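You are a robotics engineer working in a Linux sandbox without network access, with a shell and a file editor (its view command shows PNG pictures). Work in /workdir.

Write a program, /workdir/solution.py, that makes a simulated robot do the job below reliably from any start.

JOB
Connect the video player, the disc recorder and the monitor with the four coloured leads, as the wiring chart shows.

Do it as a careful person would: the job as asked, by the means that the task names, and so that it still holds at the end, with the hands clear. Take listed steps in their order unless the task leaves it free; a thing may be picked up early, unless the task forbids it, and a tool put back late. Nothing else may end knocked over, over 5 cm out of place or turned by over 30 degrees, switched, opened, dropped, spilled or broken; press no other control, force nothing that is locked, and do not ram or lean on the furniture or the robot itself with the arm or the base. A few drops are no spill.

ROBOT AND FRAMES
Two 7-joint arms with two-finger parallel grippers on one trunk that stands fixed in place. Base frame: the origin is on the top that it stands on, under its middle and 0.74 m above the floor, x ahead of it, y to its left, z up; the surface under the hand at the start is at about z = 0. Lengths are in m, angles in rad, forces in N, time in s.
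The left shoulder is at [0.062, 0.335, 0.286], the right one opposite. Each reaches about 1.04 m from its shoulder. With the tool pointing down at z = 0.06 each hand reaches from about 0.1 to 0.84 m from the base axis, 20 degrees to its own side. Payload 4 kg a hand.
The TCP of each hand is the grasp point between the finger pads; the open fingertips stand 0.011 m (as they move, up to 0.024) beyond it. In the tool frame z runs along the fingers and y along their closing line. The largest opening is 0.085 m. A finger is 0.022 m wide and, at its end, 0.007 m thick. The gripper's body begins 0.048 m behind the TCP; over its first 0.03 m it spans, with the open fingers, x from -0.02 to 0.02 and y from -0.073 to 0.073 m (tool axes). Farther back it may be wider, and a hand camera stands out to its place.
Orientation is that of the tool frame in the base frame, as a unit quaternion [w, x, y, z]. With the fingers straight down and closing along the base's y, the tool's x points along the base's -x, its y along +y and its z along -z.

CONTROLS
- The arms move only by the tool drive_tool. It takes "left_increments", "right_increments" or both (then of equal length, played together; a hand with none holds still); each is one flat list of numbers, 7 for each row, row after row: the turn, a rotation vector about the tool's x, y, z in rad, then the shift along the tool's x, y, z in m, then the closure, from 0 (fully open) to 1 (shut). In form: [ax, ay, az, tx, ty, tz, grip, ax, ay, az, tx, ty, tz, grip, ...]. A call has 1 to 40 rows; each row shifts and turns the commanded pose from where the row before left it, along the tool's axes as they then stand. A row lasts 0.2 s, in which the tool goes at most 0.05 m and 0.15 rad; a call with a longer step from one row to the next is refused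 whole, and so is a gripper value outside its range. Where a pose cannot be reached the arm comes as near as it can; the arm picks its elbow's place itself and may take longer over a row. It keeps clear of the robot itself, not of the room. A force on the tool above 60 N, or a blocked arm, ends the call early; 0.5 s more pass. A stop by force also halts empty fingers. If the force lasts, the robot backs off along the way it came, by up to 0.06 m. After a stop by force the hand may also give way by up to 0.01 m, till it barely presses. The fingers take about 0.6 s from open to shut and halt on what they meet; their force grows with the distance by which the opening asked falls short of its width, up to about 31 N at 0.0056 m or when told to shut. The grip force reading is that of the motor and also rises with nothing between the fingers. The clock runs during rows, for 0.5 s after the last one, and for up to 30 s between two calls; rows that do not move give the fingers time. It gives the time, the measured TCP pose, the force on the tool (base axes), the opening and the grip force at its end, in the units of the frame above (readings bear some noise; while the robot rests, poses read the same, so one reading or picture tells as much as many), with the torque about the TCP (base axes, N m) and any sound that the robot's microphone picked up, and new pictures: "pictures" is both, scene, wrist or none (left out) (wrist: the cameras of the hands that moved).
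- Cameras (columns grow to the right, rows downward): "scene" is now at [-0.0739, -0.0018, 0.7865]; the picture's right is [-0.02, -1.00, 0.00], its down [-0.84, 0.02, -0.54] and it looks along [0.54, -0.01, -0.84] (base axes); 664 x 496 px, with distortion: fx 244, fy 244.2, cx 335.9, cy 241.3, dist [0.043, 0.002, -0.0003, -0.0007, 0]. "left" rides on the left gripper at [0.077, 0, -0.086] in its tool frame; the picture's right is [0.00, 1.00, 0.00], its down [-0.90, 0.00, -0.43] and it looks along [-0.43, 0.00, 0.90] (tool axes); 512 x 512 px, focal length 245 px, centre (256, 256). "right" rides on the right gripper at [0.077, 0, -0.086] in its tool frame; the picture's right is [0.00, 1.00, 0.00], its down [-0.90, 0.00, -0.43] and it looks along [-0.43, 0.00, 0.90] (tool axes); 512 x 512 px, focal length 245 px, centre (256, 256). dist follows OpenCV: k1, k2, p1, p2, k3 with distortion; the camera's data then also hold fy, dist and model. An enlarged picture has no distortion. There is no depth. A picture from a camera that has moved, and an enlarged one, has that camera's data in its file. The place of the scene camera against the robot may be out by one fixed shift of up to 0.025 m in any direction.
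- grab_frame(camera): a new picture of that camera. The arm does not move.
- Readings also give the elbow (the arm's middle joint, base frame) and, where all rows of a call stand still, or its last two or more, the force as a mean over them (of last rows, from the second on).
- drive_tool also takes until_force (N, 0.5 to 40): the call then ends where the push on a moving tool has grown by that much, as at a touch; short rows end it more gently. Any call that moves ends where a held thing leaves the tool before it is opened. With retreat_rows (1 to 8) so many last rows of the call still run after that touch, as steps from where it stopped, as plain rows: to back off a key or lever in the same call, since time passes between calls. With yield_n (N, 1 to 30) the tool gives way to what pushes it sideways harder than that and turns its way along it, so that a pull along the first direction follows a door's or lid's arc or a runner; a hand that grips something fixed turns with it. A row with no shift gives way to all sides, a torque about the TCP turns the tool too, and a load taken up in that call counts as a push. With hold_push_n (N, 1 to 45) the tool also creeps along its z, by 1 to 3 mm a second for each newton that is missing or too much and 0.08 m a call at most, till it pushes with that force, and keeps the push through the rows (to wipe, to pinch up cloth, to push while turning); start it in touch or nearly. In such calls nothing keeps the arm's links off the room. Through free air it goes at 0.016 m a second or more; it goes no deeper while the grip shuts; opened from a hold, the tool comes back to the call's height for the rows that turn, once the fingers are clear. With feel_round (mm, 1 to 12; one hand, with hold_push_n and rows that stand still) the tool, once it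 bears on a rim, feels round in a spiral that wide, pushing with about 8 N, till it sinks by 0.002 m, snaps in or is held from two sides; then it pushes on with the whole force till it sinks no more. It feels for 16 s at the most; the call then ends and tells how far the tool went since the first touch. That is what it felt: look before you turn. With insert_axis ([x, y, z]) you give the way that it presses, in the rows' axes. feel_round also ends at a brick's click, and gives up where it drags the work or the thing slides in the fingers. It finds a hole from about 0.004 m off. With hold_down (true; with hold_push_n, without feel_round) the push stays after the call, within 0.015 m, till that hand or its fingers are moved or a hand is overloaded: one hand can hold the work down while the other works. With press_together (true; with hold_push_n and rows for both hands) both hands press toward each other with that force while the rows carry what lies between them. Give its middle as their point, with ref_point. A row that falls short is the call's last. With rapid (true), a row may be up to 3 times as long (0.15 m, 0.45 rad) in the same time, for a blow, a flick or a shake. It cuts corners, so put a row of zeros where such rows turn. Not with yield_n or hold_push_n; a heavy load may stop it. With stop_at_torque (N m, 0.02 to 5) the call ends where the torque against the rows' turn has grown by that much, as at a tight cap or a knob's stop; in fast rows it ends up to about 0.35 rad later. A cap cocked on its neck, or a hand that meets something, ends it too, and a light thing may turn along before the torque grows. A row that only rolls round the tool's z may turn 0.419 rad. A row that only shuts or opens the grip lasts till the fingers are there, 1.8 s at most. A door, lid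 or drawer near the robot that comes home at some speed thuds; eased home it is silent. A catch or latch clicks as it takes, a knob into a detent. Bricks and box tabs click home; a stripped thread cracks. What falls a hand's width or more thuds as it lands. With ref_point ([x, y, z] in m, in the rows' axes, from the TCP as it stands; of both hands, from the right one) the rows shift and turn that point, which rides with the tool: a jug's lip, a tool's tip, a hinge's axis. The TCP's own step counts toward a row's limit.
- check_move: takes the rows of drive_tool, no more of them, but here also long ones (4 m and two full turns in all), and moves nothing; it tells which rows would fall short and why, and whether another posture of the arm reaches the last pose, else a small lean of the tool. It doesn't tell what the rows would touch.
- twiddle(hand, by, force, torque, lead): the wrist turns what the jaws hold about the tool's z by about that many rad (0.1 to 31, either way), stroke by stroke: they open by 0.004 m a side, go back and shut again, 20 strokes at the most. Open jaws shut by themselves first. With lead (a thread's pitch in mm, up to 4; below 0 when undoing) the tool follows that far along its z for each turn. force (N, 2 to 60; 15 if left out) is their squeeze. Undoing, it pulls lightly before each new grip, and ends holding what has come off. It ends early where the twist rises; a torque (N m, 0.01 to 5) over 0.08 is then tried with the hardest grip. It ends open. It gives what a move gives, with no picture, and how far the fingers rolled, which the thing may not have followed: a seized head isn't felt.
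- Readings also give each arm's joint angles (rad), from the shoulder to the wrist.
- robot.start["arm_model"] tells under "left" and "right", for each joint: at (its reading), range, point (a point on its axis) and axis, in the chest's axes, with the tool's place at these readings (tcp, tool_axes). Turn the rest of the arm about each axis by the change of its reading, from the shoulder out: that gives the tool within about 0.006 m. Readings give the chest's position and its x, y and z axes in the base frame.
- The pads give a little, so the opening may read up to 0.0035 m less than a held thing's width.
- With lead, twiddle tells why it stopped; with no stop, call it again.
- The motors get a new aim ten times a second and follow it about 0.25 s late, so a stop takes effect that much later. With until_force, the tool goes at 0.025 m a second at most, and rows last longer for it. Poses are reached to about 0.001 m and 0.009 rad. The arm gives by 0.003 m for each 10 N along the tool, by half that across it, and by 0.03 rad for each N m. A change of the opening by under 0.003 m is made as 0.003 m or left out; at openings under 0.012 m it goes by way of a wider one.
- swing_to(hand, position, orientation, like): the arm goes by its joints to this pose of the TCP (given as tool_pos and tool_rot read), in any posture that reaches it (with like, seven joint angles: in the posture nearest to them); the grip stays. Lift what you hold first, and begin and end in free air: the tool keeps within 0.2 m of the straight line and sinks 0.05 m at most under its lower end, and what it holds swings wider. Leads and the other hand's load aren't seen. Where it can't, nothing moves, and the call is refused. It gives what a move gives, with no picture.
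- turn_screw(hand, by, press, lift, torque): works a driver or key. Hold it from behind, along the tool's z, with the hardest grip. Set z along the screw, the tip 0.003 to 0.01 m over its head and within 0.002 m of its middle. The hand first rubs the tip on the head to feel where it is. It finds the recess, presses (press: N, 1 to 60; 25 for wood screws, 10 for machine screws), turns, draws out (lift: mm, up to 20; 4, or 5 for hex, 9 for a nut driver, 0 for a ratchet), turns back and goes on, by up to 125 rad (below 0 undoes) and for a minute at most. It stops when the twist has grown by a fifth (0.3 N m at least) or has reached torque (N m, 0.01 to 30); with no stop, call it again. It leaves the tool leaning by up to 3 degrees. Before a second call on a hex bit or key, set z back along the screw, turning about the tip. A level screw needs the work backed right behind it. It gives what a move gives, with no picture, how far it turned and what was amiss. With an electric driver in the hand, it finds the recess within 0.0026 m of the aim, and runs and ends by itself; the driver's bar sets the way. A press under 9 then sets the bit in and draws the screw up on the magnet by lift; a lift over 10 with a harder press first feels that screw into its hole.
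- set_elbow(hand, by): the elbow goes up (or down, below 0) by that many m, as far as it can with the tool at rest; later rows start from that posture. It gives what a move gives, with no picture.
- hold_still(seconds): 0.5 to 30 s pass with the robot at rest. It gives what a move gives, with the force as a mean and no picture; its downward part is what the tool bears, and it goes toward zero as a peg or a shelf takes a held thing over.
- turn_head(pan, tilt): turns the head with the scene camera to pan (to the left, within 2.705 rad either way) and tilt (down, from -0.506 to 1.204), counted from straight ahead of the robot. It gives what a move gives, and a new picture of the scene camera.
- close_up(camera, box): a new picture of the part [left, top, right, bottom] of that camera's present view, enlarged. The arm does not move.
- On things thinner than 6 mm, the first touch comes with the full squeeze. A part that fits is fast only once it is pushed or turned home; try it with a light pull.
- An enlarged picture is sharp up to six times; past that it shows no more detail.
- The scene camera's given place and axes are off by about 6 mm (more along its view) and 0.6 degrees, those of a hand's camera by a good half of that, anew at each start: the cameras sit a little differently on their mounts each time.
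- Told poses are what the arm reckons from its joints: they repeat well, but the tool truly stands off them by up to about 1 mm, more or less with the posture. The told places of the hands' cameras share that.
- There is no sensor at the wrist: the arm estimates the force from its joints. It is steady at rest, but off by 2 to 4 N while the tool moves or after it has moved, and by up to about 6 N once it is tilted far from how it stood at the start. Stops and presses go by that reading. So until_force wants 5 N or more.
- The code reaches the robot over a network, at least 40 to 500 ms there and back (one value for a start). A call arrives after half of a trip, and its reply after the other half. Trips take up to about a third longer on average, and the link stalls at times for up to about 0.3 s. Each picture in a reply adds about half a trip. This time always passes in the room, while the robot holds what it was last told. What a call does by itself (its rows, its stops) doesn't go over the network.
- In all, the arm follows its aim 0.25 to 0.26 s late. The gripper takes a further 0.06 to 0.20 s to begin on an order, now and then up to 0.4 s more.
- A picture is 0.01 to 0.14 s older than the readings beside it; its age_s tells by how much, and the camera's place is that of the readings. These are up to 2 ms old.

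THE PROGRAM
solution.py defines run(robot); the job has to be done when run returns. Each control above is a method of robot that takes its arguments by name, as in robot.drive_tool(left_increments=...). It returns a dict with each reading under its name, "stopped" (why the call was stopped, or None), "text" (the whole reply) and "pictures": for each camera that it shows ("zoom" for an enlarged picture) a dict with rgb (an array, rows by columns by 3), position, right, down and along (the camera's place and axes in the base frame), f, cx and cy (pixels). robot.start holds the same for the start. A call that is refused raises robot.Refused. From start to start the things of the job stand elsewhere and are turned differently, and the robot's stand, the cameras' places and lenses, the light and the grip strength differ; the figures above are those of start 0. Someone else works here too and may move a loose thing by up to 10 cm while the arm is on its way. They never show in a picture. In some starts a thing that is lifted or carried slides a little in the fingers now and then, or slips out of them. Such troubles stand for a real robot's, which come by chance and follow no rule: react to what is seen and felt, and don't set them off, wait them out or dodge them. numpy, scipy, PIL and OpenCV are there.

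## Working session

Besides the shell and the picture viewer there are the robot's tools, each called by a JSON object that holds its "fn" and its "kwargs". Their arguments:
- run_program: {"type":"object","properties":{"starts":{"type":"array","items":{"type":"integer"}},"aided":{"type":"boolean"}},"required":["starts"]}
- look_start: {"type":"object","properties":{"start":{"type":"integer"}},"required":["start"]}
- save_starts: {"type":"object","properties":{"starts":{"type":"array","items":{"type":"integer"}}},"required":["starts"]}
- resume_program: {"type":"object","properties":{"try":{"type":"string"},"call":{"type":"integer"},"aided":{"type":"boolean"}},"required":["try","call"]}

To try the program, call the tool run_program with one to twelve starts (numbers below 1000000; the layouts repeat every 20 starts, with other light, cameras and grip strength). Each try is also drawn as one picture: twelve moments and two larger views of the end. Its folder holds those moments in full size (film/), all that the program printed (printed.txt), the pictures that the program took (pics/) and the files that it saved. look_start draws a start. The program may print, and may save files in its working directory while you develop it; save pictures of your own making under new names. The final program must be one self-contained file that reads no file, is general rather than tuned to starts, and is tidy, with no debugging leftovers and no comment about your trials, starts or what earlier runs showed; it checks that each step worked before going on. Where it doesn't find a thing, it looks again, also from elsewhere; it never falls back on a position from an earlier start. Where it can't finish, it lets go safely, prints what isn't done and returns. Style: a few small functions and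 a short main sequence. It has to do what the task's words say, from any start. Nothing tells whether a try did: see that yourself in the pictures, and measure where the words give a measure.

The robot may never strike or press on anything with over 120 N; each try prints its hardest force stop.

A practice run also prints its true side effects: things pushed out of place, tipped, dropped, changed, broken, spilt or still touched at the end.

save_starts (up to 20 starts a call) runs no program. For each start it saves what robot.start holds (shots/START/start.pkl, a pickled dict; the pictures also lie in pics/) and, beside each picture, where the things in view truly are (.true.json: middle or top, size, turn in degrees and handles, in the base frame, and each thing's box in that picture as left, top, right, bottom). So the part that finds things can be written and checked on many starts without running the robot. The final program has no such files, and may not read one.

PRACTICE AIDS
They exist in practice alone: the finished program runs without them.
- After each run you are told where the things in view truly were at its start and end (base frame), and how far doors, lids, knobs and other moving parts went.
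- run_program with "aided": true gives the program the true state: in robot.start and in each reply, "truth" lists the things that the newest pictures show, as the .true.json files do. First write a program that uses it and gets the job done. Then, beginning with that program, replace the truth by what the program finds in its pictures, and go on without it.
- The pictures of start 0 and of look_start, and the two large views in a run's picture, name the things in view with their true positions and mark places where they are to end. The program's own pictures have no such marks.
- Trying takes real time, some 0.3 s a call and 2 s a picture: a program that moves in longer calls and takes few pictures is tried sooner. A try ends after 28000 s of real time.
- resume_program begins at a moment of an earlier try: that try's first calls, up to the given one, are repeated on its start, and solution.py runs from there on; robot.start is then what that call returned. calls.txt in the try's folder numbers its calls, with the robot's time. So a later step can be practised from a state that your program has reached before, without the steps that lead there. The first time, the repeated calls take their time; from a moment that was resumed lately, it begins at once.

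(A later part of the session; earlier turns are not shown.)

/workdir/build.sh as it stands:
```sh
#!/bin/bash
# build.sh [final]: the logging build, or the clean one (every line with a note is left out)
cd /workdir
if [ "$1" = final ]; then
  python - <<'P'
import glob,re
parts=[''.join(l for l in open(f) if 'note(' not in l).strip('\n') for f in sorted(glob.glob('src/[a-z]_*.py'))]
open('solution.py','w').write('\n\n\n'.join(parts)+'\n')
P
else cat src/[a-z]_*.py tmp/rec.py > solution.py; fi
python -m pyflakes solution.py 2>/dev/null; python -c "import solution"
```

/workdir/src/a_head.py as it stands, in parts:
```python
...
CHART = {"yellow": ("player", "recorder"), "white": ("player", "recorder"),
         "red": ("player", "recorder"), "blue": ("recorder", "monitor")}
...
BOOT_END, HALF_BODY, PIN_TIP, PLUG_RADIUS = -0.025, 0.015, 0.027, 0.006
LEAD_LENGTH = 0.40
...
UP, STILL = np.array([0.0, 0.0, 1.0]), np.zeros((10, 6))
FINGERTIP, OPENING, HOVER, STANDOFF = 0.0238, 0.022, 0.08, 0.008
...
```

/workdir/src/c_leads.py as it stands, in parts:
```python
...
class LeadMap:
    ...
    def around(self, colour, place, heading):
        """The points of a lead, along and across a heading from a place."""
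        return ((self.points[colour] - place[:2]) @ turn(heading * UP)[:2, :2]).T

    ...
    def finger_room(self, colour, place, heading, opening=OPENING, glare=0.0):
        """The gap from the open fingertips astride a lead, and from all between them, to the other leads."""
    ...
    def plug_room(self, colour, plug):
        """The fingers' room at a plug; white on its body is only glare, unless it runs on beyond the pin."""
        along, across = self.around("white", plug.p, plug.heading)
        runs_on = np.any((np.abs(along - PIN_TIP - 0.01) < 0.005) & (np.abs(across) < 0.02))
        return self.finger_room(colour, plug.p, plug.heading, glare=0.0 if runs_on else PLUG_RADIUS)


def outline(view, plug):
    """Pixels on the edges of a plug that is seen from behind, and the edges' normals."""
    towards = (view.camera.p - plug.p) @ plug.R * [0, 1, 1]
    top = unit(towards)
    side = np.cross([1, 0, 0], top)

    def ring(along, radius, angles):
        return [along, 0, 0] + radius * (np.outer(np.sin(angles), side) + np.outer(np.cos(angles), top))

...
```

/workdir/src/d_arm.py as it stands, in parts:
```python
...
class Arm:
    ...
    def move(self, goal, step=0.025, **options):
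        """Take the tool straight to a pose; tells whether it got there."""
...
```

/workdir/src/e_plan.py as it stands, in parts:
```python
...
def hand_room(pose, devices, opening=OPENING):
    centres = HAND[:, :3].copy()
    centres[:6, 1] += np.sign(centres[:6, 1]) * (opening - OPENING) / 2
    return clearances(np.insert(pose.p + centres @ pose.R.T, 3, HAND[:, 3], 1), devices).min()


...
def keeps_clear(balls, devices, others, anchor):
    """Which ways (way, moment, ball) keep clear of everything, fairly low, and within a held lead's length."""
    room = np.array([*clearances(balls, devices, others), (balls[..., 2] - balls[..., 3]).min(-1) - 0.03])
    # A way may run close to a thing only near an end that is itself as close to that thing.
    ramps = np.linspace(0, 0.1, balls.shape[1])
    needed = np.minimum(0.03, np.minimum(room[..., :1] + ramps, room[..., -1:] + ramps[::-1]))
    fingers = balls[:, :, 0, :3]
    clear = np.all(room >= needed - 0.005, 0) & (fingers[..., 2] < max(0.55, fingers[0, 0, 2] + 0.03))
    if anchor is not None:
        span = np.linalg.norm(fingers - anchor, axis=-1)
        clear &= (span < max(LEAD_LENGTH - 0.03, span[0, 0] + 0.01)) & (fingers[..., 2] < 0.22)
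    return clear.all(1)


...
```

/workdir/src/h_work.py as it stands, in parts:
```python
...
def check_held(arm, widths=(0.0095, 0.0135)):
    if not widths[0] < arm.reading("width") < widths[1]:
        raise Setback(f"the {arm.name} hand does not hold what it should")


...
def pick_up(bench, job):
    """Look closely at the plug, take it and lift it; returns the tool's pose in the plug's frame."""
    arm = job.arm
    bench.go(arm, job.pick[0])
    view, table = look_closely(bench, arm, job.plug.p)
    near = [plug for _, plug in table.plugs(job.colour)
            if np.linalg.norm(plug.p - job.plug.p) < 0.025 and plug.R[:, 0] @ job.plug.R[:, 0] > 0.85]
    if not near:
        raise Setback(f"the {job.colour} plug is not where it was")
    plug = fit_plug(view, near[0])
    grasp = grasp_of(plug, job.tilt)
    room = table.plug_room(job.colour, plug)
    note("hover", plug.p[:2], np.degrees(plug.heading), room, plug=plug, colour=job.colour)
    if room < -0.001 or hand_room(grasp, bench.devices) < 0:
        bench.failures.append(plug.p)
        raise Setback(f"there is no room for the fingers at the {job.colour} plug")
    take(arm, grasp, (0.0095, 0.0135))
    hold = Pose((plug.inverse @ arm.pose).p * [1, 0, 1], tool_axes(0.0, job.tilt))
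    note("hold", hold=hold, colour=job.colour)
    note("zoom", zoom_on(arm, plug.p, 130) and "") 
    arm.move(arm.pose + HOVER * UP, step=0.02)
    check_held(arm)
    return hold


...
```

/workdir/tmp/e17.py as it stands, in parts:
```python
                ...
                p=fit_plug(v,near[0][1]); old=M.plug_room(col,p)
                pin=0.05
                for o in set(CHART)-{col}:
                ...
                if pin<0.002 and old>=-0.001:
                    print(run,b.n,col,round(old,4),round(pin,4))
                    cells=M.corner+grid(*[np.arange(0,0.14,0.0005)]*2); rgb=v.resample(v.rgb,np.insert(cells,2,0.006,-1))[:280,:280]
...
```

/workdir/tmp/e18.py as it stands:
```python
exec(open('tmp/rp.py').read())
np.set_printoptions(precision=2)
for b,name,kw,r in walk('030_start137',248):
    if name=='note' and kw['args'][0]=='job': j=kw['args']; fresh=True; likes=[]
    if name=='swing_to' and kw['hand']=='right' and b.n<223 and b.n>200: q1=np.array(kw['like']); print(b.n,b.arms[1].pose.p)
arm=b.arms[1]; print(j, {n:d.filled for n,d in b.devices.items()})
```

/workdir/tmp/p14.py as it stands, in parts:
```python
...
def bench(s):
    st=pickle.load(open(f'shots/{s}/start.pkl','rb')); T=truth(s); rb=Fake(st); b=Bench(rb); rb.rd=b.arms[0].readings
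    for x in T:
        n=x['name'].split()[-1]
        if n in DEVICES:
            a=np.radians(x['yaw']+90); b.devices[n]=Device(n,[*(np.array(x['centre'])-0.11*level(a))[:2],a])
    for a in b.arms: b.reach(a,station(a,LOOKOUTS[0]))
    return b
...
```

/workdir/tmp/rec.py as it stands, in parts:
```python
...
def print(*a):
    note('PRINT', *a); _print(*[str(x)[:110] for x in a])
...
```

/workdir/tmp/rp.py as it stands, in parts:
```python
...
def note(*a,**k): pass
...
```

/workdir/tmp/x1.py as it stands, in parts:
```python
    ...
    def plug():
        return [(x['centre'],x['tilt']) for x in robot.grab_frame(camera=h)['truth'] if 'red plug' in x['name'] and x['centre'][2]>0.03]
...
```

View /workdir/tmp/o.png

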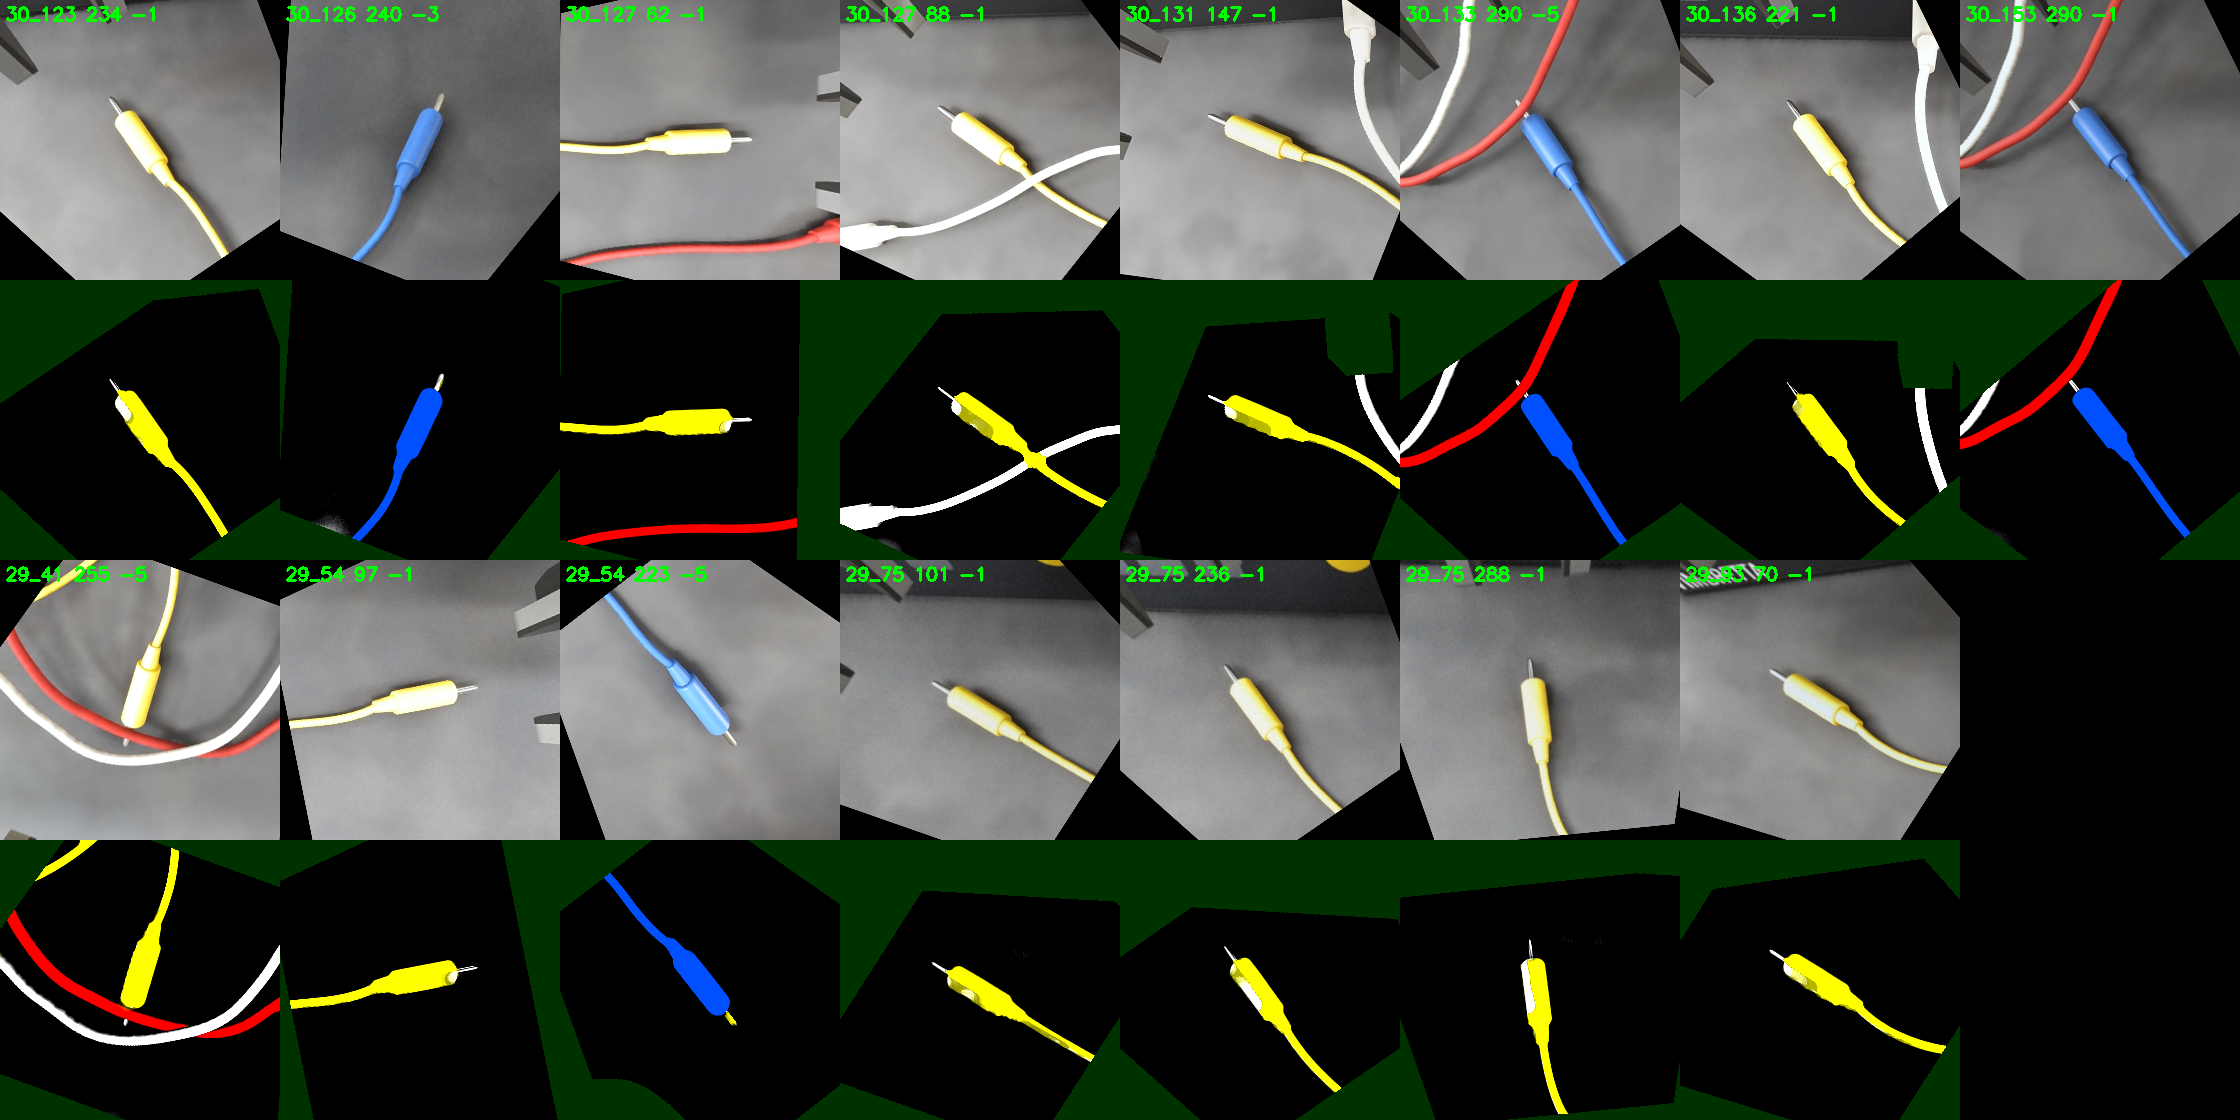

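```bash
cd /workdir && python - <<'E'
import re
def sub(f,a,b):
    s=open(f).read(); assert s.count(a)==1,(f,a,s.count(a)); open(f,'w').write(s.replace(a,b))
sub('src/c_leads.py','''        return self.finger_room(colour, plug.p, plug.heading, glare=0.0 if runs_on else PLUG_RADIUS)
''','''        return self.finger_room(colour, plug.p, plug.heading, glare=0.0 if runs_on else PLUG_RADIUS)

    def crosses_pin(self, colour, plug):
        """Whether another lead shows on both sides of a plug's pin."""
        for other in set(CHART) - {colour}:
            along, across = self.around(other, plug.p, plug.heading)
            beside = across[np.hypot(along - (HALF_BODY + PIN_TIP) / 2, across) < 0.013]
            if min(beside.max(initial=0), -beside.min(initial=0)) > PLUG_RADIUS + 0.001:
                return True
        return False
''')
sub('src/h_work.py','''    arm.move(arm.pose + HOVER * UP, step=0.02)
    check_held(arm)
''','''    from_under = 0.003 * UP - 0.02 * plug.R[:, 0]
    if table.crosses_pin(job.colour, plug) and hand_room(grasp + from_under, bench.devices) > 0.002:
        note("from under")
        arm.move(arm.pose + from_under, step=0.007)
    arm.move(arm.pose + HOVER * UP, step=0.02)
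    check_held(arm)
''')
sub('src/e_plan.py','''        clear &= (span < max(LEAD_LENGTH - 0.03, span[0, 0] + 0.01)) & (fingers[..., 2] < 0.22)
''','''        clear &= (span < max(LEAD_LENGTH - 0.03, span[0, [0, -1]].max() + 0.01)) & (fingers[..., 2] < 0.22)
''')
s=open('tmp/e17.py').read()
a=s.index('                pin=0.05'); b=s.index('                    print(run')
s=s[:a]+'                pin=0\n                if M.crosses_pin(col,p) and old>=-0.001:\n'+s[b:]
open('tmp/e18.py','w').write(s)
E
for r in 027 028 029; do (python tmp/e18.py $r > tmp/a$r.txt 2>&1 &); done; python tmp/e18.py 030; sleep 45; cat tmp/a027.txt tmp/a028.txt tmp/a029.txt; nproc
```

```text
030_start133 290 blue 0.006 0
030_start153 290 blue 0.0131 0
108
95
112
029_start41 255 yellow 0.0011 0
107
2
```

```bash
cd /workdir && bash build.sh && cp solution.py tmp/sol_031.py
```

```text
(no output)
```

{"fn": "run_program", "kwargs": {"starts": [173,161,177,166,160,162,165,169,170,174,175,178]}}

```text
start 173: the program ran to its end; ended at 798 s after 357 calls; force stops 0; side effects: none; picture: runs/031_start173/film.png
truly, at the start (base frame, m): yellow lead middle [0.302, 0.054, 0.003]; yellow plug middle [0.292, 0.276, 0.006], turned 2.0 degrees; yellow plug middle [0.307, -0.169, 0.006], turned -179.0 degrees; white lead middle [0.253, 0.059, 0.003]; white plug middle [0.237, 0.281, 0.006], turned 4.0 degrees; white plug middle [0.266, -0.164, 0.006], turned -177.0 degrees; red lead middle [0.155, -0.004, 0.003]; red plug middle [0.118, 0.216, 0.006], turned 11.0 degrees; red plug middle [0.189, -0.224, 0.006], turned -172.0 degrees; blue lead middle [0.14, -0.211, 0.003]; blue plug middle [0.159, 0.011, 0.006], turned -174.0 degrees; blue plug middle [0.119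, -0.433, 0.006], turned 172.0 degrees; video monitor middle [0.426, -0.453, 0.117], turned -96.0 degrees; video player middle [0.459, 0.177, 0.05], turned -82.0 degrees; disc recorder middle [0.468, -0.18, 0.055], turned -90.0 degrees; leaflet middle [0.734, -0.1, 0.133], turned 90.0 degrees
truly, at the end (base frame, m): yellow lead middle [0.234, 0.01, 0.021]; yellow plug middle [0.344, 0.12, 0.042], turned -79.0 degrees; yellow plug middle [0.346, -0.076, 0.042], turned -91.0 degrees; white lead middle [0.236, -0.033, 0.022]; white plug middle [0.351, 0.07, 0.042], turned -78.0 degrees; white plug middle [0.346, -0.126, 0.042], turned -100.0 degrees; red lead middle [0.241, -0.078, 0.024]; red plug middle [0.359, 0.021, 0.042], turned -63.0 degrees; red plug middle [0.346, -0.176, 0.042], turned -93.0 degrees; blue lead middle [0.235, -0.312, 0.022]; blue plug middle [0.346, -0.241, 0.042], turned 90.0 degrees; blue plug middle [0.312, -0.37, 0.042], turned 84.0 degrees; video monitor middle [0.426, -0.453, 0.117], turned -96.0 degrees; video player middle [0.459, 0.177, 0.05], turned -82.0 degrees; disc recorder middle [0.468, -0.18, 0.055], turned -90.0 degrees
Setback: there is no room for the fingers at the blue plug
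Setback: there is no room for the fingers at the blue plug

start 161: the program ran to its end; ended at 503 s after 262 calls; force stops 0; side effects: none; picture: runs/031_start161/film.png
truly, at the start (base frame, m): yellow lead middle [0.413, 0.111, 0.003]; yellow plug middle [0.369, 0.327, 0.006], turned 17.0 degrees; yellow plug middle [0.424, -0.111, 0.006], turned -177.0 degrees; white lead middle [0.385, 0.016, 0.003]; white plug middle [0.371, 0.237, 0.006], turned 1.0 degrees; white plug middle [0.408, -0.205, 0.006], turned -175.0 degrees; red lead middle [0.3, 0.111, 0.003]; red plug middle [0.298, 0.334, 0.006], turned 1.0 degrees; red plug middle [0.298, -0.112, 0.006], turned 179.0 degrees; blue lead middle [0.199, -0.011, 0.003]; blue plug middle [0.189, 0.212, 0.006], turned 3.0 degrees; blue plug middle [0.204, -0.234, 0.006], turned -179.0 degrees; video monitor middle [0.55, -0.351, 0.117], turned -91.0 degrees; disc recorder middle [0.571, -0.076, 0.055], turned -92.0 degrees; video player middle [0.552, 0.272, 0.05], turned -92.0 degrees
truly, at the end (base frame, m): yellow lead middle [0.336, 0.133, 0.021]; yellow plug middle [0.428, 0.236, 0.042], turned 88.0 degrees; yellow plug middle [0.453, 0.034, 0.042], turned -92.0 degrees; white lead middle [0.329, 0.083, 0.023]; white plug middle [0.427, 0.186, 0.042], turned 87.0 degrees; white plug middle [0.451, -0.016, 0.042], turned -90.0 degrees; red lead middle [0.328, 0.042, 0.021]; red plug middle [0.425, 0.136, 0.042], turned 88.0 degrees; red plug middle [0.449, -0.066, 0.042], turned -94.0 degrees; blue lead middle [0.322, -0.2, 0.021]; blue plug middle [0.447, -0.131, 0.042], turned 94.0 degrees; blue plug middle [0.429, -0.279, 0.042], turned 91.0 degrees; video monitor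 middle [0.55, -0.351, 0.117], turned -91.0 degrees; video player middle [0.552, 0.272, 0.05], turned -92.0 degrees

start 177: the program ran to its end; ended at 510 s after 231 calls; force stops 0; side effects: none; picture: runs/031_start177/film.png
truly, at the start (base frame, m): yellow lead middle [0.366, 0.158, 0.004]; yellow plug middle [0.351, 0.38, 0.006], turned 180.0 degrees; yellow plug middle [0.385, -0.064, 0.006], turned 3.0 degrees; white lead middle [0.357, 0.069, 0.003]; white plug middle [0.37, 0.29, 0.006], turned 0.0 degrees; white plug middle [0.339, -0.153, 0.006], turned 176.0 degrees; red lead middle [0.269, 0.025, 0.008]; red plug middle [0.262, 0.248, 0.006], turned 2.0 degrees; red plug middle [0.258, -0.199, 0.006], turned 179.0 degrees; blue lead middle [0.264, -0.086, 0.003]; blue plug middle [0.229, 0.131, 0.006], turned 0.0 degrees; blue plug middle [0.325, -0.298, 0.006], turned -169.0 degrees; video player middle [0.552, 0.315, 0.05], turned -94.0 degrees; disc recorder middle [0.585, -0.025, 0.055], turned -90.0 degrees; video monitor middle [0.568, -0.302, 0.117], turned -101.0 degrees
truly, at the end (base frame, m): yellow lead middle [0.337, 0.17, 0.019]; yellow plug middle [0.427, 0.283, 0.042], turned 84.0 degrees; yellow plug middle [0.463, 0.08, 0.042], turned -94.0 degrees; white lead middle [0.335, 0.132, 0.023]; white plug middle [0.424, 0.234, 0.042], turned -94.0 degrees; white plug middle [0.463, 0.03, 0.042], turned -92.0 degrees; red lead middle [0.332, 0.077, 0.027]; red plug middle [0.42, 0.184, 0.042], turned -94.0 degrees; red plug middle [0.463, -0.02, 0.042], turned -90.0 degrees; blue lead middle [0.345, -0.144, 0.021]; blue plug middle [0.463, -0.085, 0.042], turned -89.0 degrees; blue plug middle [0.464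, -0.209, 0.042], turned 79.0 degrees; video monitor middle [0.569, -0.302, 0.117], turned -102.0 degrees; video player middle [0.552, 0.315, 0.05], turned -94.0 degrees

start 166: the program ran to its end; ended at 567 s after 252 calls; force stops 0; side effects: none; picture: runs/031_start166/film.png
truly, at the start (base frame, m): yellow lead middle [0.355, 0.061, 0.003]; yellow plug middle [0.391, 0.281, 0.006], turned -9.0 degrees; yellow plug middle [0.32, -0.16, 0.006], turned 174.0 degrees; white lead middle [0.4, 0.104, 0.003]; white plug middle [0.437, 0.323, 0.006], turned -10.0 degrees; white plug middle [0.358, -0.116, 0.006], turned 169.0 degrees; red lead middle [0.299, -0.003, 0.003]; red plug middle [0.317, 0.219, 0.006], turned -2.0 degrees; red plug middle [0.272, -0.225, 0.006], turned 173.0 degrees; blue lead middle [0.268, -0.026, 0.003]; blue plug middle [0.207, 0.188, 0.006], turned 16.0 degrees; blue plug middle [0.327, -0.24, 0.006], turned -162.0 degrees; disc recorder middle [0.569, -0.078, 0.055], turned -90.0 degrees; video monitor middle [0.578, -0.338, 0.117], turned -91.0 degrees; video player middle [0.582, 0.263, 0.05], turned -92.0 degrees
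truly, at the end (base frame, m): yellow lead middle [0.368, 0.091, 0.02]; yellow plug middle [0.459, 0.228, 0.042], turned 86.0 degrees; yellow plug middle [0.447, 0.026, 0.042], turned 90.0 degrees; white lead middle [0.342, 0.083, 0.02]; white plug middle [0.457, 0.178, 0.042], turned -92.0 degrees; white plug middle [0.447, -0.023, 0.042], turned -91.0 degrees; red lead middle [0.355, 0.047, 0.022]; red plug middle [0.455, 0.128, 0.042], turned -86.0 degrees; red plug middle [0.447, -0.073, 0.042], turned -90.0 degrees; blue lead middle [0.389, -0.127, 0.037]; blue plug middle [0.447, -0.138, 0.042], turned -92.0 degrees; blue plug middle [0.457, -0.265, 0.042], turned -93.0 degrees; video monitor middle [0.578, -0.338, 0.117], turned -91.0 degrees; video player middle [0.582, 0.263, 0.05], turned -92.0 degrees

start 160: the program ran to its end; ended at 796 s after 361 calls; force stops 0; side effects: none; picture: runs/031_start160/film.png
truly, at the start (base frame, m): yellow lead middle [0.397, 0.128, 0.003]; yellow plug middle [0.379, 0.35, 0.006], turned 5.0 degrees; yellow plug middle [0.427, -0.092, 0.006], turned -169.0 degrees; white lead middle [0.407, -0.052, 0.004]; white plug middle [0.433, 0.152, 0.006], turned -162.0 degrees; white plug middle [0.356, -0.264, 0.006], turned 1.0 degrees; red lead middle [0.369, -0.023, 0.003]; red plug middle [0.372, 0.196, 0.006], turned -16.0 degrees; red plug middle [0.414, -0.24, 0.006], turned -169.0 degrees; blue lead middle [0.24, -0.124, 0.003]; blue plug middle [0.215, 0.098, 0.006], turned 7.0 degrees; blue plug middle [0.261, -0.346, 0.006], turned -175.0 degrees; disc recorder middle [0.585, -0.075, 0.055], turned -90.0 degrees; video monitor middle [0.585, -0.344, 0.117], turned -89.0 degrees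; video player middle [0.585, 0.27, 0.05], turned -90.0 degrees
truly, at the end (base frame, m): yellow lead middle [0.352, 0.128, 0.023]; yellow plug middle [0.463, 0.23, 0.042], turned 88.0 degrees; yellow plug middle [0.463, 0.03, 0.042], turned -91.0 degrees; white lead middle [0.358, 0.067, 0.023]; white plug middle [0.463, 0.18, 0.042], turned -90.0 degrees; white plug middle [0.463, -0.021, 0.042], turned -93.0 degrees; red lead middle [0.358, 0.03, 0.016]; red plug middle [0.463, 0.13, 0.042], turned 89.0 degrees; red plug middle [0.463, -0.07, 0.042], turned 103.0 degrees; blue lead middle [0.426, -0.126, 0.04]; blue plug middle [0.463, -0.135, 0.042], turned -89.0 degrees; blue plug middle [0.462, -0.274, 0.042], turned -92.0 degrees; video monitor middle [0.585, -0.344, 0.117], turned -89.0 degrees; video player middle [0.585, 0.27, 0.05], turned -90.0 degrees
Setback: the white lead cannot be taken alone here
Setback: there is no room for the fingers at the white plug
Setback: the white lead is caught on something
Setback: the white lead cannot be taken alone here
Setback: the white lead is caught on something
Setback: the white lead is caught on something

start 162: the program ran to its end; ended at 522 s after 264 calls; force stops 0; side effects: none; picture: runs/031_start162/film.png
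truly, at the start (base frame, m): yellow lead middle [0.408, 0.133, 0.003]; yellow plug middle [0.382, 0.355, 0.006], turned 7.0 degrees; yellow plug middle [0.429, -0.089, 0.006], turned -174.0 degrees; white lead middle [0.337, 0.056, 0.003]; white plug middle [0.365, 0.278, 0.006], turned -7.0 degrees; white plug middle [0.305, -0.164, 0.006], turned 172.0 degrees; red lead middle [0.275, -0.046, 0.003]; red plug middle [0.311, 0.174, 0.006], turned -9.0 degrees; red plug middle [0.236, -0.266, 0.006], turned 169.0 degrees; blue lead middle [0.215, -0.058, 0.003]; blue plug middle [0.244, 0.163, 0.006], turned -7.0 degrees; blue plug middle [0.182, -0.279, 0.006], turned 171.0 degrees; video player middle [0.561, 0.28, 0.05], turned -84.0 degrees; video monitor middle [0.527, -0.384, 0.117], turned -110.0 degrees; disc recorder middle [0.569, -0.08, 0.055], turned -88.0 degrees
truly, at the end (base frame, m): yellow lead middle [0.339, 0.12, 0.02]; yellow plug middle [0.444, 0.228, 0.042], turned 96.0 degrees; yellow plug middle [0.446, 0.022, 0.042], turned 91.0 degrees; white lead middle [0.338, 0.072, 0.021]; white plug middle [0.449, 0.178, 0.042], turned -82.0 degrees; white plug middle [0.447, -0.028, 0.042], turned -90.0 degrees; red lead middle [0.34, 0.023, 0.023]; red plug middle [0.454, 0.128, 0.042], turned -82.0 degrees; red plug middle [0.448, -0.078, 0.042], turned -89.0 degrees; blue lead middle [0.325, -0.197, 0.022]; blue plug middle [0.45, -0.143, 0.042], turned -88.0 degrees; blue plug middle [0.435, -0.276, 0.042], turned -116.0 degrees; video monitor middle [0.527, -0.384, 0.117], turned -110.0 degrees; video player middle [0.562, 0.28, 0.05], turned -84.0 degrees

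start 165: the program ran to its end; ended at 593 s after 321 calls; force stops 0; side effects: none; picture: runs/031_start165/film.png
truly, at the start (base frame, m): yellow lead middle [0.409, 0.029, 0.003]; yellow plug middle [0.393, 0.252, 0.006], turned 4.0 degrees; yellow plug middle [0.42, -0.194, 0.006], turned -177.0 degrees; white lead middle [0.369, 0.11, 0.003]; white plug middle [0.367, 0.333, 0.006], turned 0.0 degrees; white plug middle [0.366, -0.113, 0.006], turned 179.0 degrees; red lead middle [0.337, -0.055, 0.003]; red plug middle [0.299, 0.164, 0.006], turned 10.0 degrees; red plug middle [0.372, -0.276, 0.006], turned -172.0 degrees; blue lead middle [0.213, 0.093, 0.003]; blue plug middle [0.206, 0.316, 0.006], turned 2.0 degrees; blue plug middle [0.217, -0.13, 0.006], turned -179.0 degrees; video player middle [0.559, 0.279, 0.05], turned -87.0 degrees; disc recorder middle [0.585, -0.075, 0.055], turned -90.0 degrees; video monitor middle [0.584, -0.339, 0.117], turned -90.0 degrees
truly, at the end (base frame, m): yellow lead middle [0.341, 0.12, 0.024]; yellow plug middle [0.44, 0.232, 0.042], turned -87.0 degrees; yellow plug middle [0.463, 0.03, 0.042], turned -91.0 degrees; white lead middle [0.342, 0.077, 0.022]; white plug middle [0.442, 0.182, 0.042], turned -82.0 degrees; white plug middle [0.463, -0.02, 0.042], turned -90.0 degrees; red lead middle [0.353, 0.038, 0.025]; red plug middle [0.445, 0.132, 0.042], turned -87.0 degrees; red plug middle [0.463, -0.07, 0.042], turned -92.0 degrees; blue lead middle [0.346, -0.205, 0.022]; blue plug middle [0.463, -0.135, 0.042], turned -87.0 degrees; blue plug middle [0.464, -0.268, 0.042], turned -92.0 degrees; video monitor middle [0.585, -0.339, 0.117], turned -90.0 degrees; video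 player middle [0.559, 0.279, 0.05], turned -87.0 degrees
Setback: there is no room for the fingers at the red plug
Setback: there is no room for the fingers at the white plug

start 169: the program ran to its end; ended at 762 s after 353 calls; force stops 0; side effects: none; picture: runs/031_start169/film.png
truly, at the start (base frame, m): yellow lead middle [0.365, 0.193, 0.003]; yellow plug middle [0.386, 0.415, 0.006], turned -5.0 degrees; yellow plug middle [0.341, -0.028, 0.006], turned 174.0 degrees; white lead middle [0.289, 0.211, 0.003]; white plug middle [0.288, 0.434, 0.006], turned 0.0 degrees; white plug middle [0.286, -0.012, 0.006], turned 179.0 degrees; red lead middle [0.168, 0.047, 0.003]; red plug middle [0.208, 0.265, 0.006], turned -6.0 degrees; red plug middle [0.121, -0.171, 0.006], turned 168.0 degrees; blue lead middle [0.165, 0.174, 0.003]; blue plug middle [0.184, -0.048, 0.006], turned -172.0 degrees; video player middle [0.535, 0.37, 0.05], turned -90.0 degrees; disc recorder middle [0.526, 0.017, 0.055], turned -92.0 degrees; video monitor middle [0.509, -0.257, 0.117], turned -98.0 degrees
truly, at the end (base frame, m): yellow lead middle [0.3, 0.229, 0.021]; yellow plug middle [0.413, 0.33, 0.042], turned 87.0 degrees; yellow plug middle [0.407, 0.125, 0.042], turned -93.0 degrees; white lead middle [0.299, 0.179, 0.02]; white plug middle [0.413, 0.28, 0.042], turned -88.0 degrees; white plug middle [0.405, 0.075, 0.042], turned -100.0 degrees; red lead middle [0.299, 0.12, 0.025]; red plug middle [0.413, 0.23, 0.042], turned -82.0 degrees; red plug middle [0.404, 0.025, 0.042], turned -92.0 degrees; blue lead middle [0.288, -0.097, 0.022]; blue plug middle [0.402, -0.04, 0.042], turned 88.0 degrees; blue plug middle [0.399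, -0.17, 0.042], turned 81.0 degrees; video monitor middle [0.51, -0.257, 0.117], turned -98.0 degrees; video player middle [0.535, 0.37, 0.05], turned -90.0 degrees
Setback: the right arm did not get to the planned posture
Setback: there is no room for the fingers at the blue plug
Setback: there is no room for the fingers at the blue plug

start 170: the program ran to its end; ended at 545 s after 257 calls; force stops 0; side effects: none; picture: runs/031_start170/film.png
truly, at the start (base frame, m): yellow lead middle [0.391, 0.114, 0.003]; yellow plug middle [0.37, 0.336, 0.006], turned 4.0 degrees; yellow plug middle [0.41, -0.108, 0.006], turned -175.0 degrees; white lead middle [0.401, 0.005, 0.003]; white plug middle [0.425, 0.227, 0.006], turned -6.0 degrees; white plug middle [0.372, -0.216, 0.006], turned 172.0 degrees; red lead middle [0.26, 0.054, 0.003]; red plug middle [0.223, 0.274, 0.006], turned 10.0 degrees; red plug middle [0.293, -0.166, 0.006], turned -172.0 degrees; blue lead middle [0.193, -0.161, 0.003]; blue plug middle [0.189, 0.062, 0.006], turned 1.0 degrees; blue plug middle [0.192, -0.384, 0.006], turned 180.0 degrees; video player middle [0.587, 0.266, 0.05], turned -89.0 degrees; disc recorder middle [0.567, -0.083, 0.055], turned -89.0 degrees; video monitor middle [0.571, -0.353, 0.117], turned -96.0 degrees
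truly, at the end (base frame, m): yellow lead middle [0.346, 0.116, 0.021]; yellow plug middle [0.465, 0.223, 0.042], turned 90.0 degrees; yellow plug middle [0.443, 0.019, 0.042], turned 93.0 degrees; white lead middle [0.348, 0.085, 0.02]; white plug middle [0.466, 0.174, 0.042], turned -87.0 degrees; white plug middle [0.444, -0.031, 0.042], turned -92.0 degrees; red lead middle [0.346, 0.024, 0.023]; red plug middle [0.467, 0.123, 0.042], turned 89.0 degrees; red plug middle [0.445, -0.081, 0.042], turned -89.0 degrees; blue lead middle [0.333, -0.212, 0.021]; blue plug middle [0.446, -0.146, 0.042], turned -86.0 degrees; blue plug middle [0.457, -0.27, 0.042], turned -102.0 degrees; video monitor middle [0.571, -0.353, 0.117], turned -96.0 degrees; video player middle [0.587, 0.266, 0.05], turned -89.0 degrees

start 174: the program ran to its end; ended at 579 s after 259 calls; force stops 0; side effects: none; picture: runs/031_start174/film.png
truly, at the start (base frame, m): yellow lead middle [0.389, -0.024, 0.003]; yellow plug middle [0.398, 0.199, 0.006], turned -2.0 degrees; yellow plug middle [0.375, -0.246, 0.006], turned 177.0 degrees; white lead middle [0.276, -0.118, 0.003]; white plug middle [0.263, 0.105, 0.006], turned 4.0 degrees; white plug middle [0.286, -0.341, 0.006], turned -178.0 degrees; red lead middle [0.22, -0.039, 0.003]; red plug middle [0.263, 0.179, 0.006], turned -11.0 degrees; red plug middle [0.174, -0.258, 0.006], turned 167.0 degrees; blue lead middle [0.176, -0.125, 0.003]; blue plug middle [0.213, 0.095, 0.006], turned -10.0 degrees; blue plug middle [0.134, -0.344, 0.006], turned 169.0 degrees; video player middle [0.584, 0.227, 0.05], turned -91.0 degrees; video monitor middle [0.558, -0.397, 0.117], turned -98.0 degrees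; disc recorder middle [0.584, -0.116, 0.055], turned -91.0 degrees
truly, at the end (base frame, m): yellow lead middle [0.352, 0.091, 0.019]; yellow plug middle [0.461, 0.189, 0.042], turned 88.0 degrees; yellow plug middle [0.464, -0.009, 0.042], turned 162.0 degrees; white lead middle [0.351, 0.041, 0.021]; white plug middle [0.46, 0.139, 0.042], turned -78.0 degrees; white plug middle [0.464, -0.059, 0.042], turned -92.0 degrees; red lead middle [0.354, -0.025, 0.02]; red plug middle [0.46, 0.089, 0.042], turned -61.0 degrees; red plug middle [0.463, -0.109, 0.042], turned -92.0 degrees; blue lead middle [0.357, -0.199, 0.02]; blue plug middle [0.462, -0.174, 0.042], turned 92.0 degrees; blue plug middle [0.448, -0.31, 0.042], turned 83.0 degrees; video monitor middle [0.558, -0.397, 0.117], turned -99.0 degrees; video player middle [0.584, 0.227, 0.05], turned -91.0 degrees

start 175: the program ran to its end; ended at 736 s after 309 calls; force stops 0; side effects: none; picture: runs/031_start175/film.png
truly, at the start (base frame, m): yellow lead middle [0.354, -0.072, 0.003]; yellow plug middle [0.386, 0.149, 0.006], turned -10.0 degrees; yellow plug middle [0.307, -0.29, 0.006], turned 163.0 degrees; white lead middle [0.331, 0.014, 0.003]; white plug middle [0.348, 0.236, 0.006], turned -3.0 degrees; white plug middle [0.294, -0.206, 0.006], turned 167.0 degrees; red lead middle [0.242, -0.096, 0.003]; red plug middle [0.281, 0.123, 0.006], turned -13.0 degrees; red plug middle [0.181, -0.308, 0.006], turned 156.0 degrees; blue lead middle [0.205, -0.173, 0.003]; blue plug middle [0.213, 0.047, 0.006], turned -15.0 degrees; blue plug middle [0.203, -0.392, 0.006], turned 168.0 degrees; video monitor middle [0.585, -0.445, 0.117], turned -90.0 degrees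; disc recorder middle [0.56, -0.18, 0.055], turned -93.0 degrees; video player middle [0.563, 0.172, 0.05], turned -91.0 degrees
truly, at the end (base frame, m): yellow lead middle [0.332, 0.027, 0.026]; yellow plug middle [0.44, 0.135, 0.042], turned -91.0 degrees; yellow plug middle [0.445, -0.068, 0.042], turned -94.0 degrees; white lead middle [0.33, -0.015, 0.022]; white plug middle [0.439, 0.085, 0.042], turned -86.0 degrees; white plug middle [0.442, -0.118, 0.042], turned -95.0 degrees; red lead middle [0.327, -0.06, 0.023]; red plug middle [0.438, 0.035, 0.042], turned -88.0 degrees; red plug middle [0.439, -0.168, 0.042], turned -97.0 degrees; blue lead middle [0.351, -0.343, 0.032]; blue plug middle [0.435, -0.233, 0.042], turned -93.0 degrees; blue plug middle [0.463, -0.375, 0.042], turned -92.0 degrees; disc recorder middle [0.561, -0.18, 0.055], turned -93.0 degrees; video player middle [0.563, 0.172, 0.05], turned -91.0 degrees; video monitor middle [0.585, -0.445, 0.117], turned -90.0 degrees
Setback: the recorder's red socket is not before the plug

start 178: the program ran to its end; ended at 496 s after 263 calls; force stops 0; side effects: none; picture: runs/031_start178/film.png
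truly, at the start (base frame, m): yellow lead middle [0.404, 0.099, 0.003]; yellow plug middle [0.419, 0.321, 0.006], turned -5.0 degrees; yellow plug middle [0.414, -0.123, 0.006], turned -169.0 degrees; white lead middle [0.368, -0.056, 0.003]; white plug middle [0.367, 0.167, 0.006], turned 0.0 degrees; white plug middle [0.365, -0.279, 0.006], turned 179.0 degrees; red lead middle [0.255, -0.051, 0.004]; red plug middle [0.216, 0.161, 0.006], turned 27.0 degrees; red plug middle [0.244, -0.272, 0.006], turned -167.0 degrees; blue lead middle [0.25, -0.161, 0.003]; blue plug middle [0.191, 0.053, 0.006], turned 16.0 degrees; blue plug middle [0.351, -0.356, 0.006], turned -143.0 degrees; video monitor middle [0.549, -0.402, 0.117], turned -93.0 degrees; video player middle [0.578, 0.225, 0.05], turned -88.0 degrees; disc recorder middle [0.569, -0.116, 0.055], turned -87.0 degrees
truly, at the end (base frame, m): yellow lead middle [0.339, 0.084, 0.02]; yellow plug middle [0.457, 0.181, 0.042], turned -91.0 degrees; yellow plug middle [0.441, -0.018, 0.042], turned -88.0 degrees; white lead middle [0.34, 0.032, 0.023]; white plug middle [0.459, 0.131, 0.042], turned -87.0 degrees; white plug middle [0.444, -0.068, 0.042], turned -87.0 degrees; red lead middle [0.343, -0.018, 0.021]; red plug middle [0.461, 0.081, 0.042], turned -80.0 degrees; red plug middle [0.447, -0.118, 0.042], turned 94.0 degrees; blue lead middle [0.324, -0.252, 0.021]; blue plug middle [0.45, -0.182, 0.042], turned -84.0 degrees; blue plug middle [0.431, -0.326, 0.042], turned 90.0 degrees; video monitor middle [0.55, -0.402, 0.117], turned -93.0 degrees; video player middle [0.578, 0.225, 0.05], turned -88.0 degrees
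```

```bash
cd /workdir; cat tmp/v.sh; echo; grep -n -B8 -A4 "planned posture" runs/031_start169/notes.txt | cut -c1-190; echo ------; grep -E "drag|pinch|PRINT|job|stuck|\[" runs/031_start160/notes.txt | grep -vE "^ *[0-9]+ t= *[0-9.]+ (down|brace|push|standoff|hover|survey)" | cut -c1-190 | head -50; echo -----; grep -B8 -A3 PRINT runs/031_start175/notes.txt | cut -c1-170; grep -c "from under" runs/031*/notes.txt
```

```text
#!/bin/bash
# v.sh RUN from to
awk -v a=${2:-0} -v b=${3:-9999} '$1>=a && $1<=b' runs/$1/notes.txt | grep -v -E "brace|down |hold$|depth|rank|gripped|dragged|pinch" | awk '!(/follow/ && $NF<0.003 && $(NF-1)>0)' | awk '{k=$1; if (/ job /) {job=$0; next} if (job!="" && !/ drag /) print job; job=""; print}' | cut -c1-${4:-150}

30-  67 t=158.3 rank rp:1.0 wp:0.0 yp:0.7 yr:1.0 rr:1.0 bm:1.0 br:1.0
31-  67 t=158.3 job white player right 2.065 0.450 0.250 [0.288 0.418] 92 1.600
32-  72 t=177.6 hover [0.289 0.417] 91 0.0500
33-  74 t=181.2 down [-0.0002 -0.0004 0.0004] [0.300 1.500 -1.900]
34-  75 t=182.5 gripped 0.0120
35-  75 t=182.5 hold
36-  79 t=186.9    [refused] swing_to it found no way there; nothing moved
37-  80 t=186.9    [refused] swing_to it found no way there; nothing moved
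38:  87 t=200.7 PRINT Setback: the right arm did not get to the planned posture
39-  92 t=215.1 follow player 3 0.0008
40-  92 t=215.1 follow recorder 5 0.0009
41-  92 t=215.1 follow monitor 2 0.0011
42-  96 t=220.8 follow player 3 0.0011
------
  22 t= 44.1 job white player left -1.333 0.200 0.250 [0.315 0.268] 110 0.900
  22 t= 44.1 job white player left -0.621 0.200 0.250 [0.314 0.207] 150 1.200
  22 t= 44.1 drag white right -0.472 plug [0.435 0.149] 109 at [0.436 0.146] -30 0.350 [-0.120 0.0600] 0.0000
  25 t= 71.0 PRINT Setback: the white lead cannot be taken alone here
  37 t= 95.8 job white recorder right -2.264 0.200 0.0000 [0.357 -0.262] -91 0.700
  39 t=103.8 PRINT Setback: there is no room for the fingers at the white plug
  51 t=125.8 job blue recorder left -0.825 0.330 -0.250 [0.216 0.0939] 97 1.000
  77 t=185.1 job white player right -1.011 0.200 0.0000 [0.319 0.241] -45 0.600
  77 t=185.1 job white player right 1.571 0.200 0.0000 [0.308 0.265] -85 1.200
  77 t=185.1 job white player left -3.158 0.200 0.0000 [0.444 0.192] -4.893 0.100
  77 t=185.1 drag white right -0.428 plug [0.436 0.148] 109 at [0.426 0.163] -45 0.150 [-0.120 0.0900] 0.0000
  79 t=195.7 pinch [0.0053 -0.0126 0.0000] 0.0356 0.262
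  88 t=215.1 PRINT Setback: the white lead is caught on something
 100 t=237.2 job yellow player left -2.271 0.200 0.250 [0.381 0.346] 92 0.600
 125 t=290.1 job yellow recorder right -2.195 0.330 0.0000 [0.429 -0.0891] -56 0.400
 151 t=344.9 job red recorder right -1.692 0.450 0.0000 [0.416 -0.238] -79 0.600
 176 t=398.9 job blue monitor left 1.410 0.450 0.0000 [0.263 -0.361] -85 1.000
 204 t=458.3 job white player right -1.732 0.330 0.0000 [0.342 0.279] 45 0.500
 204 t=458.3 job white player right -1.876 0.330 0.0000 [0.312 0.279] 45 0.400
 204 t=458.3 drag white right -0.987 plug [0.432 0.189] 63 at [0.428 0.184] 45 0.350 [-0.0900 0.0900] 0.0000
 206 t=467.5 PRINT Setback: the white lead cannot be taken alone here
 218 t=490.8 job white player right -1.159 0.330 0.0000 [0.341 0.278] 60 0.700
 218 t=490.8 job white player right -1.374 0.330 0.0000 [0.311 0.278] 60 0.600
 218 t=490.8 drag white right 0.0411 plug [0.432 0.188] 63 at [0.410 0.152] 60 0.150 [-0.0900 0.0900] 0.0000
 220 t=500.4 pinch [-0.0044 -0.0046 0.0000] 0.0130 0.0000
 229 t=521.8 PRINT Setback: the white lead is caught on something
 241 t=544.2 job white recorder right -2.467 0.200 0.0000 [0.336 -0.153] -56 0.600
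 267 t=598.6 job red player left -2.550 0.200 0.0000 [0.369 0.189] 63 0.700
 291 t=648.6 job white player right -1.689 0.330 0.0000 [0.348 0.282] 45 0.500
 291 t=648.6 job white player left -1.835 0.200 0.0000 [0.378 0.312] 45 0.400
 291 t=648.6 job white player right -1.838 0.330 0.0000 [0.318 0.282] 45 0.500
 291 t=648.6 drag white right -0.965 plug [0.438 0.192] 57 at [0.431 0.185] 45 0.350 [-0.0900 0.0900] 0.0000
 294 t=658.4 pinch [-0.0103 -0.0058 0.0000] 0.0228 -0.262
 303 t=679.9 PRINT Setback: the white lead is caught on something
 315 t=700.7 job white player left -2.961 0.200 0.250 [0.385 0.160] 31 0.300
 315 t=700.7 job white player left -2.742 0.200 0.250 [0.358 0.154] 25 0.300
 315 t=700.7 job white player left -3.074 0.200 0.0000 [0.391 0.177] 18 0.300
 315 t=700.7 drag white left -1.647 plug [0.443 0.194] 29 at [0.390 0.157] 45 0.150 [-0.0600 -0.0300] 0.0000
 317 t=709.0 pinch [0.0148 0.0143 0.0000] 0.0129 0.0000
 322 t=721.5 dragged 0.0028 [0.800 -1.600 0.900]
 328 t=729.8 job white player left -2.754 0.200 0.250 [0.363 0.161] 29 0.300
-----
 135 t=333.1 hover [0.190 -0.286] -109 0.0072
 137 t=337.3 down [0.0001 -0.0003 0.0001] [-0.400 1.300 -1.800]
 138 t=338.8 gripped 0.0121
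 138 t=338.8 hold
 142 t=344.2    [refused] swing_to it found no way there; nothing moved
 149 t=362.5 brace [0.584 -0.179 0.133] [-0.0002 0.0004 -0.0008] [-12 -6.100 26] None
 151 t=364.4 standoff -0.213 [-0.0034 0.0017 0.0000]
 155 t=369.2    [refused] swing_to it found no way there; nothing moved
 161 t=382.5 PRINT Setback: the recorder's red socket is not before the plug
 166 t=394.4 follow recorder 2 0.0011
 166 t=394.4 follow player 1 0.0037
 166 t=394.4 follow monitor 0 0.0000
runs/031_start160/notes.txt:0
runs/031_start161/notes.txt:0
runs/031_start162/notes.txt:0
runs/031_start165/notes.txt:0
runs/031_start166/notes.txt:0
runs/031_start169/notes.txt:0
runs/031_start170/notes.txt:0
runs/031_start173/notes.txt:0
runs/031_start174/notes.txt:0
runs/031_start175/notes.txt:0
runs/031_start177/notes.txt:0
runs/031_start178/notes.txt:0
```

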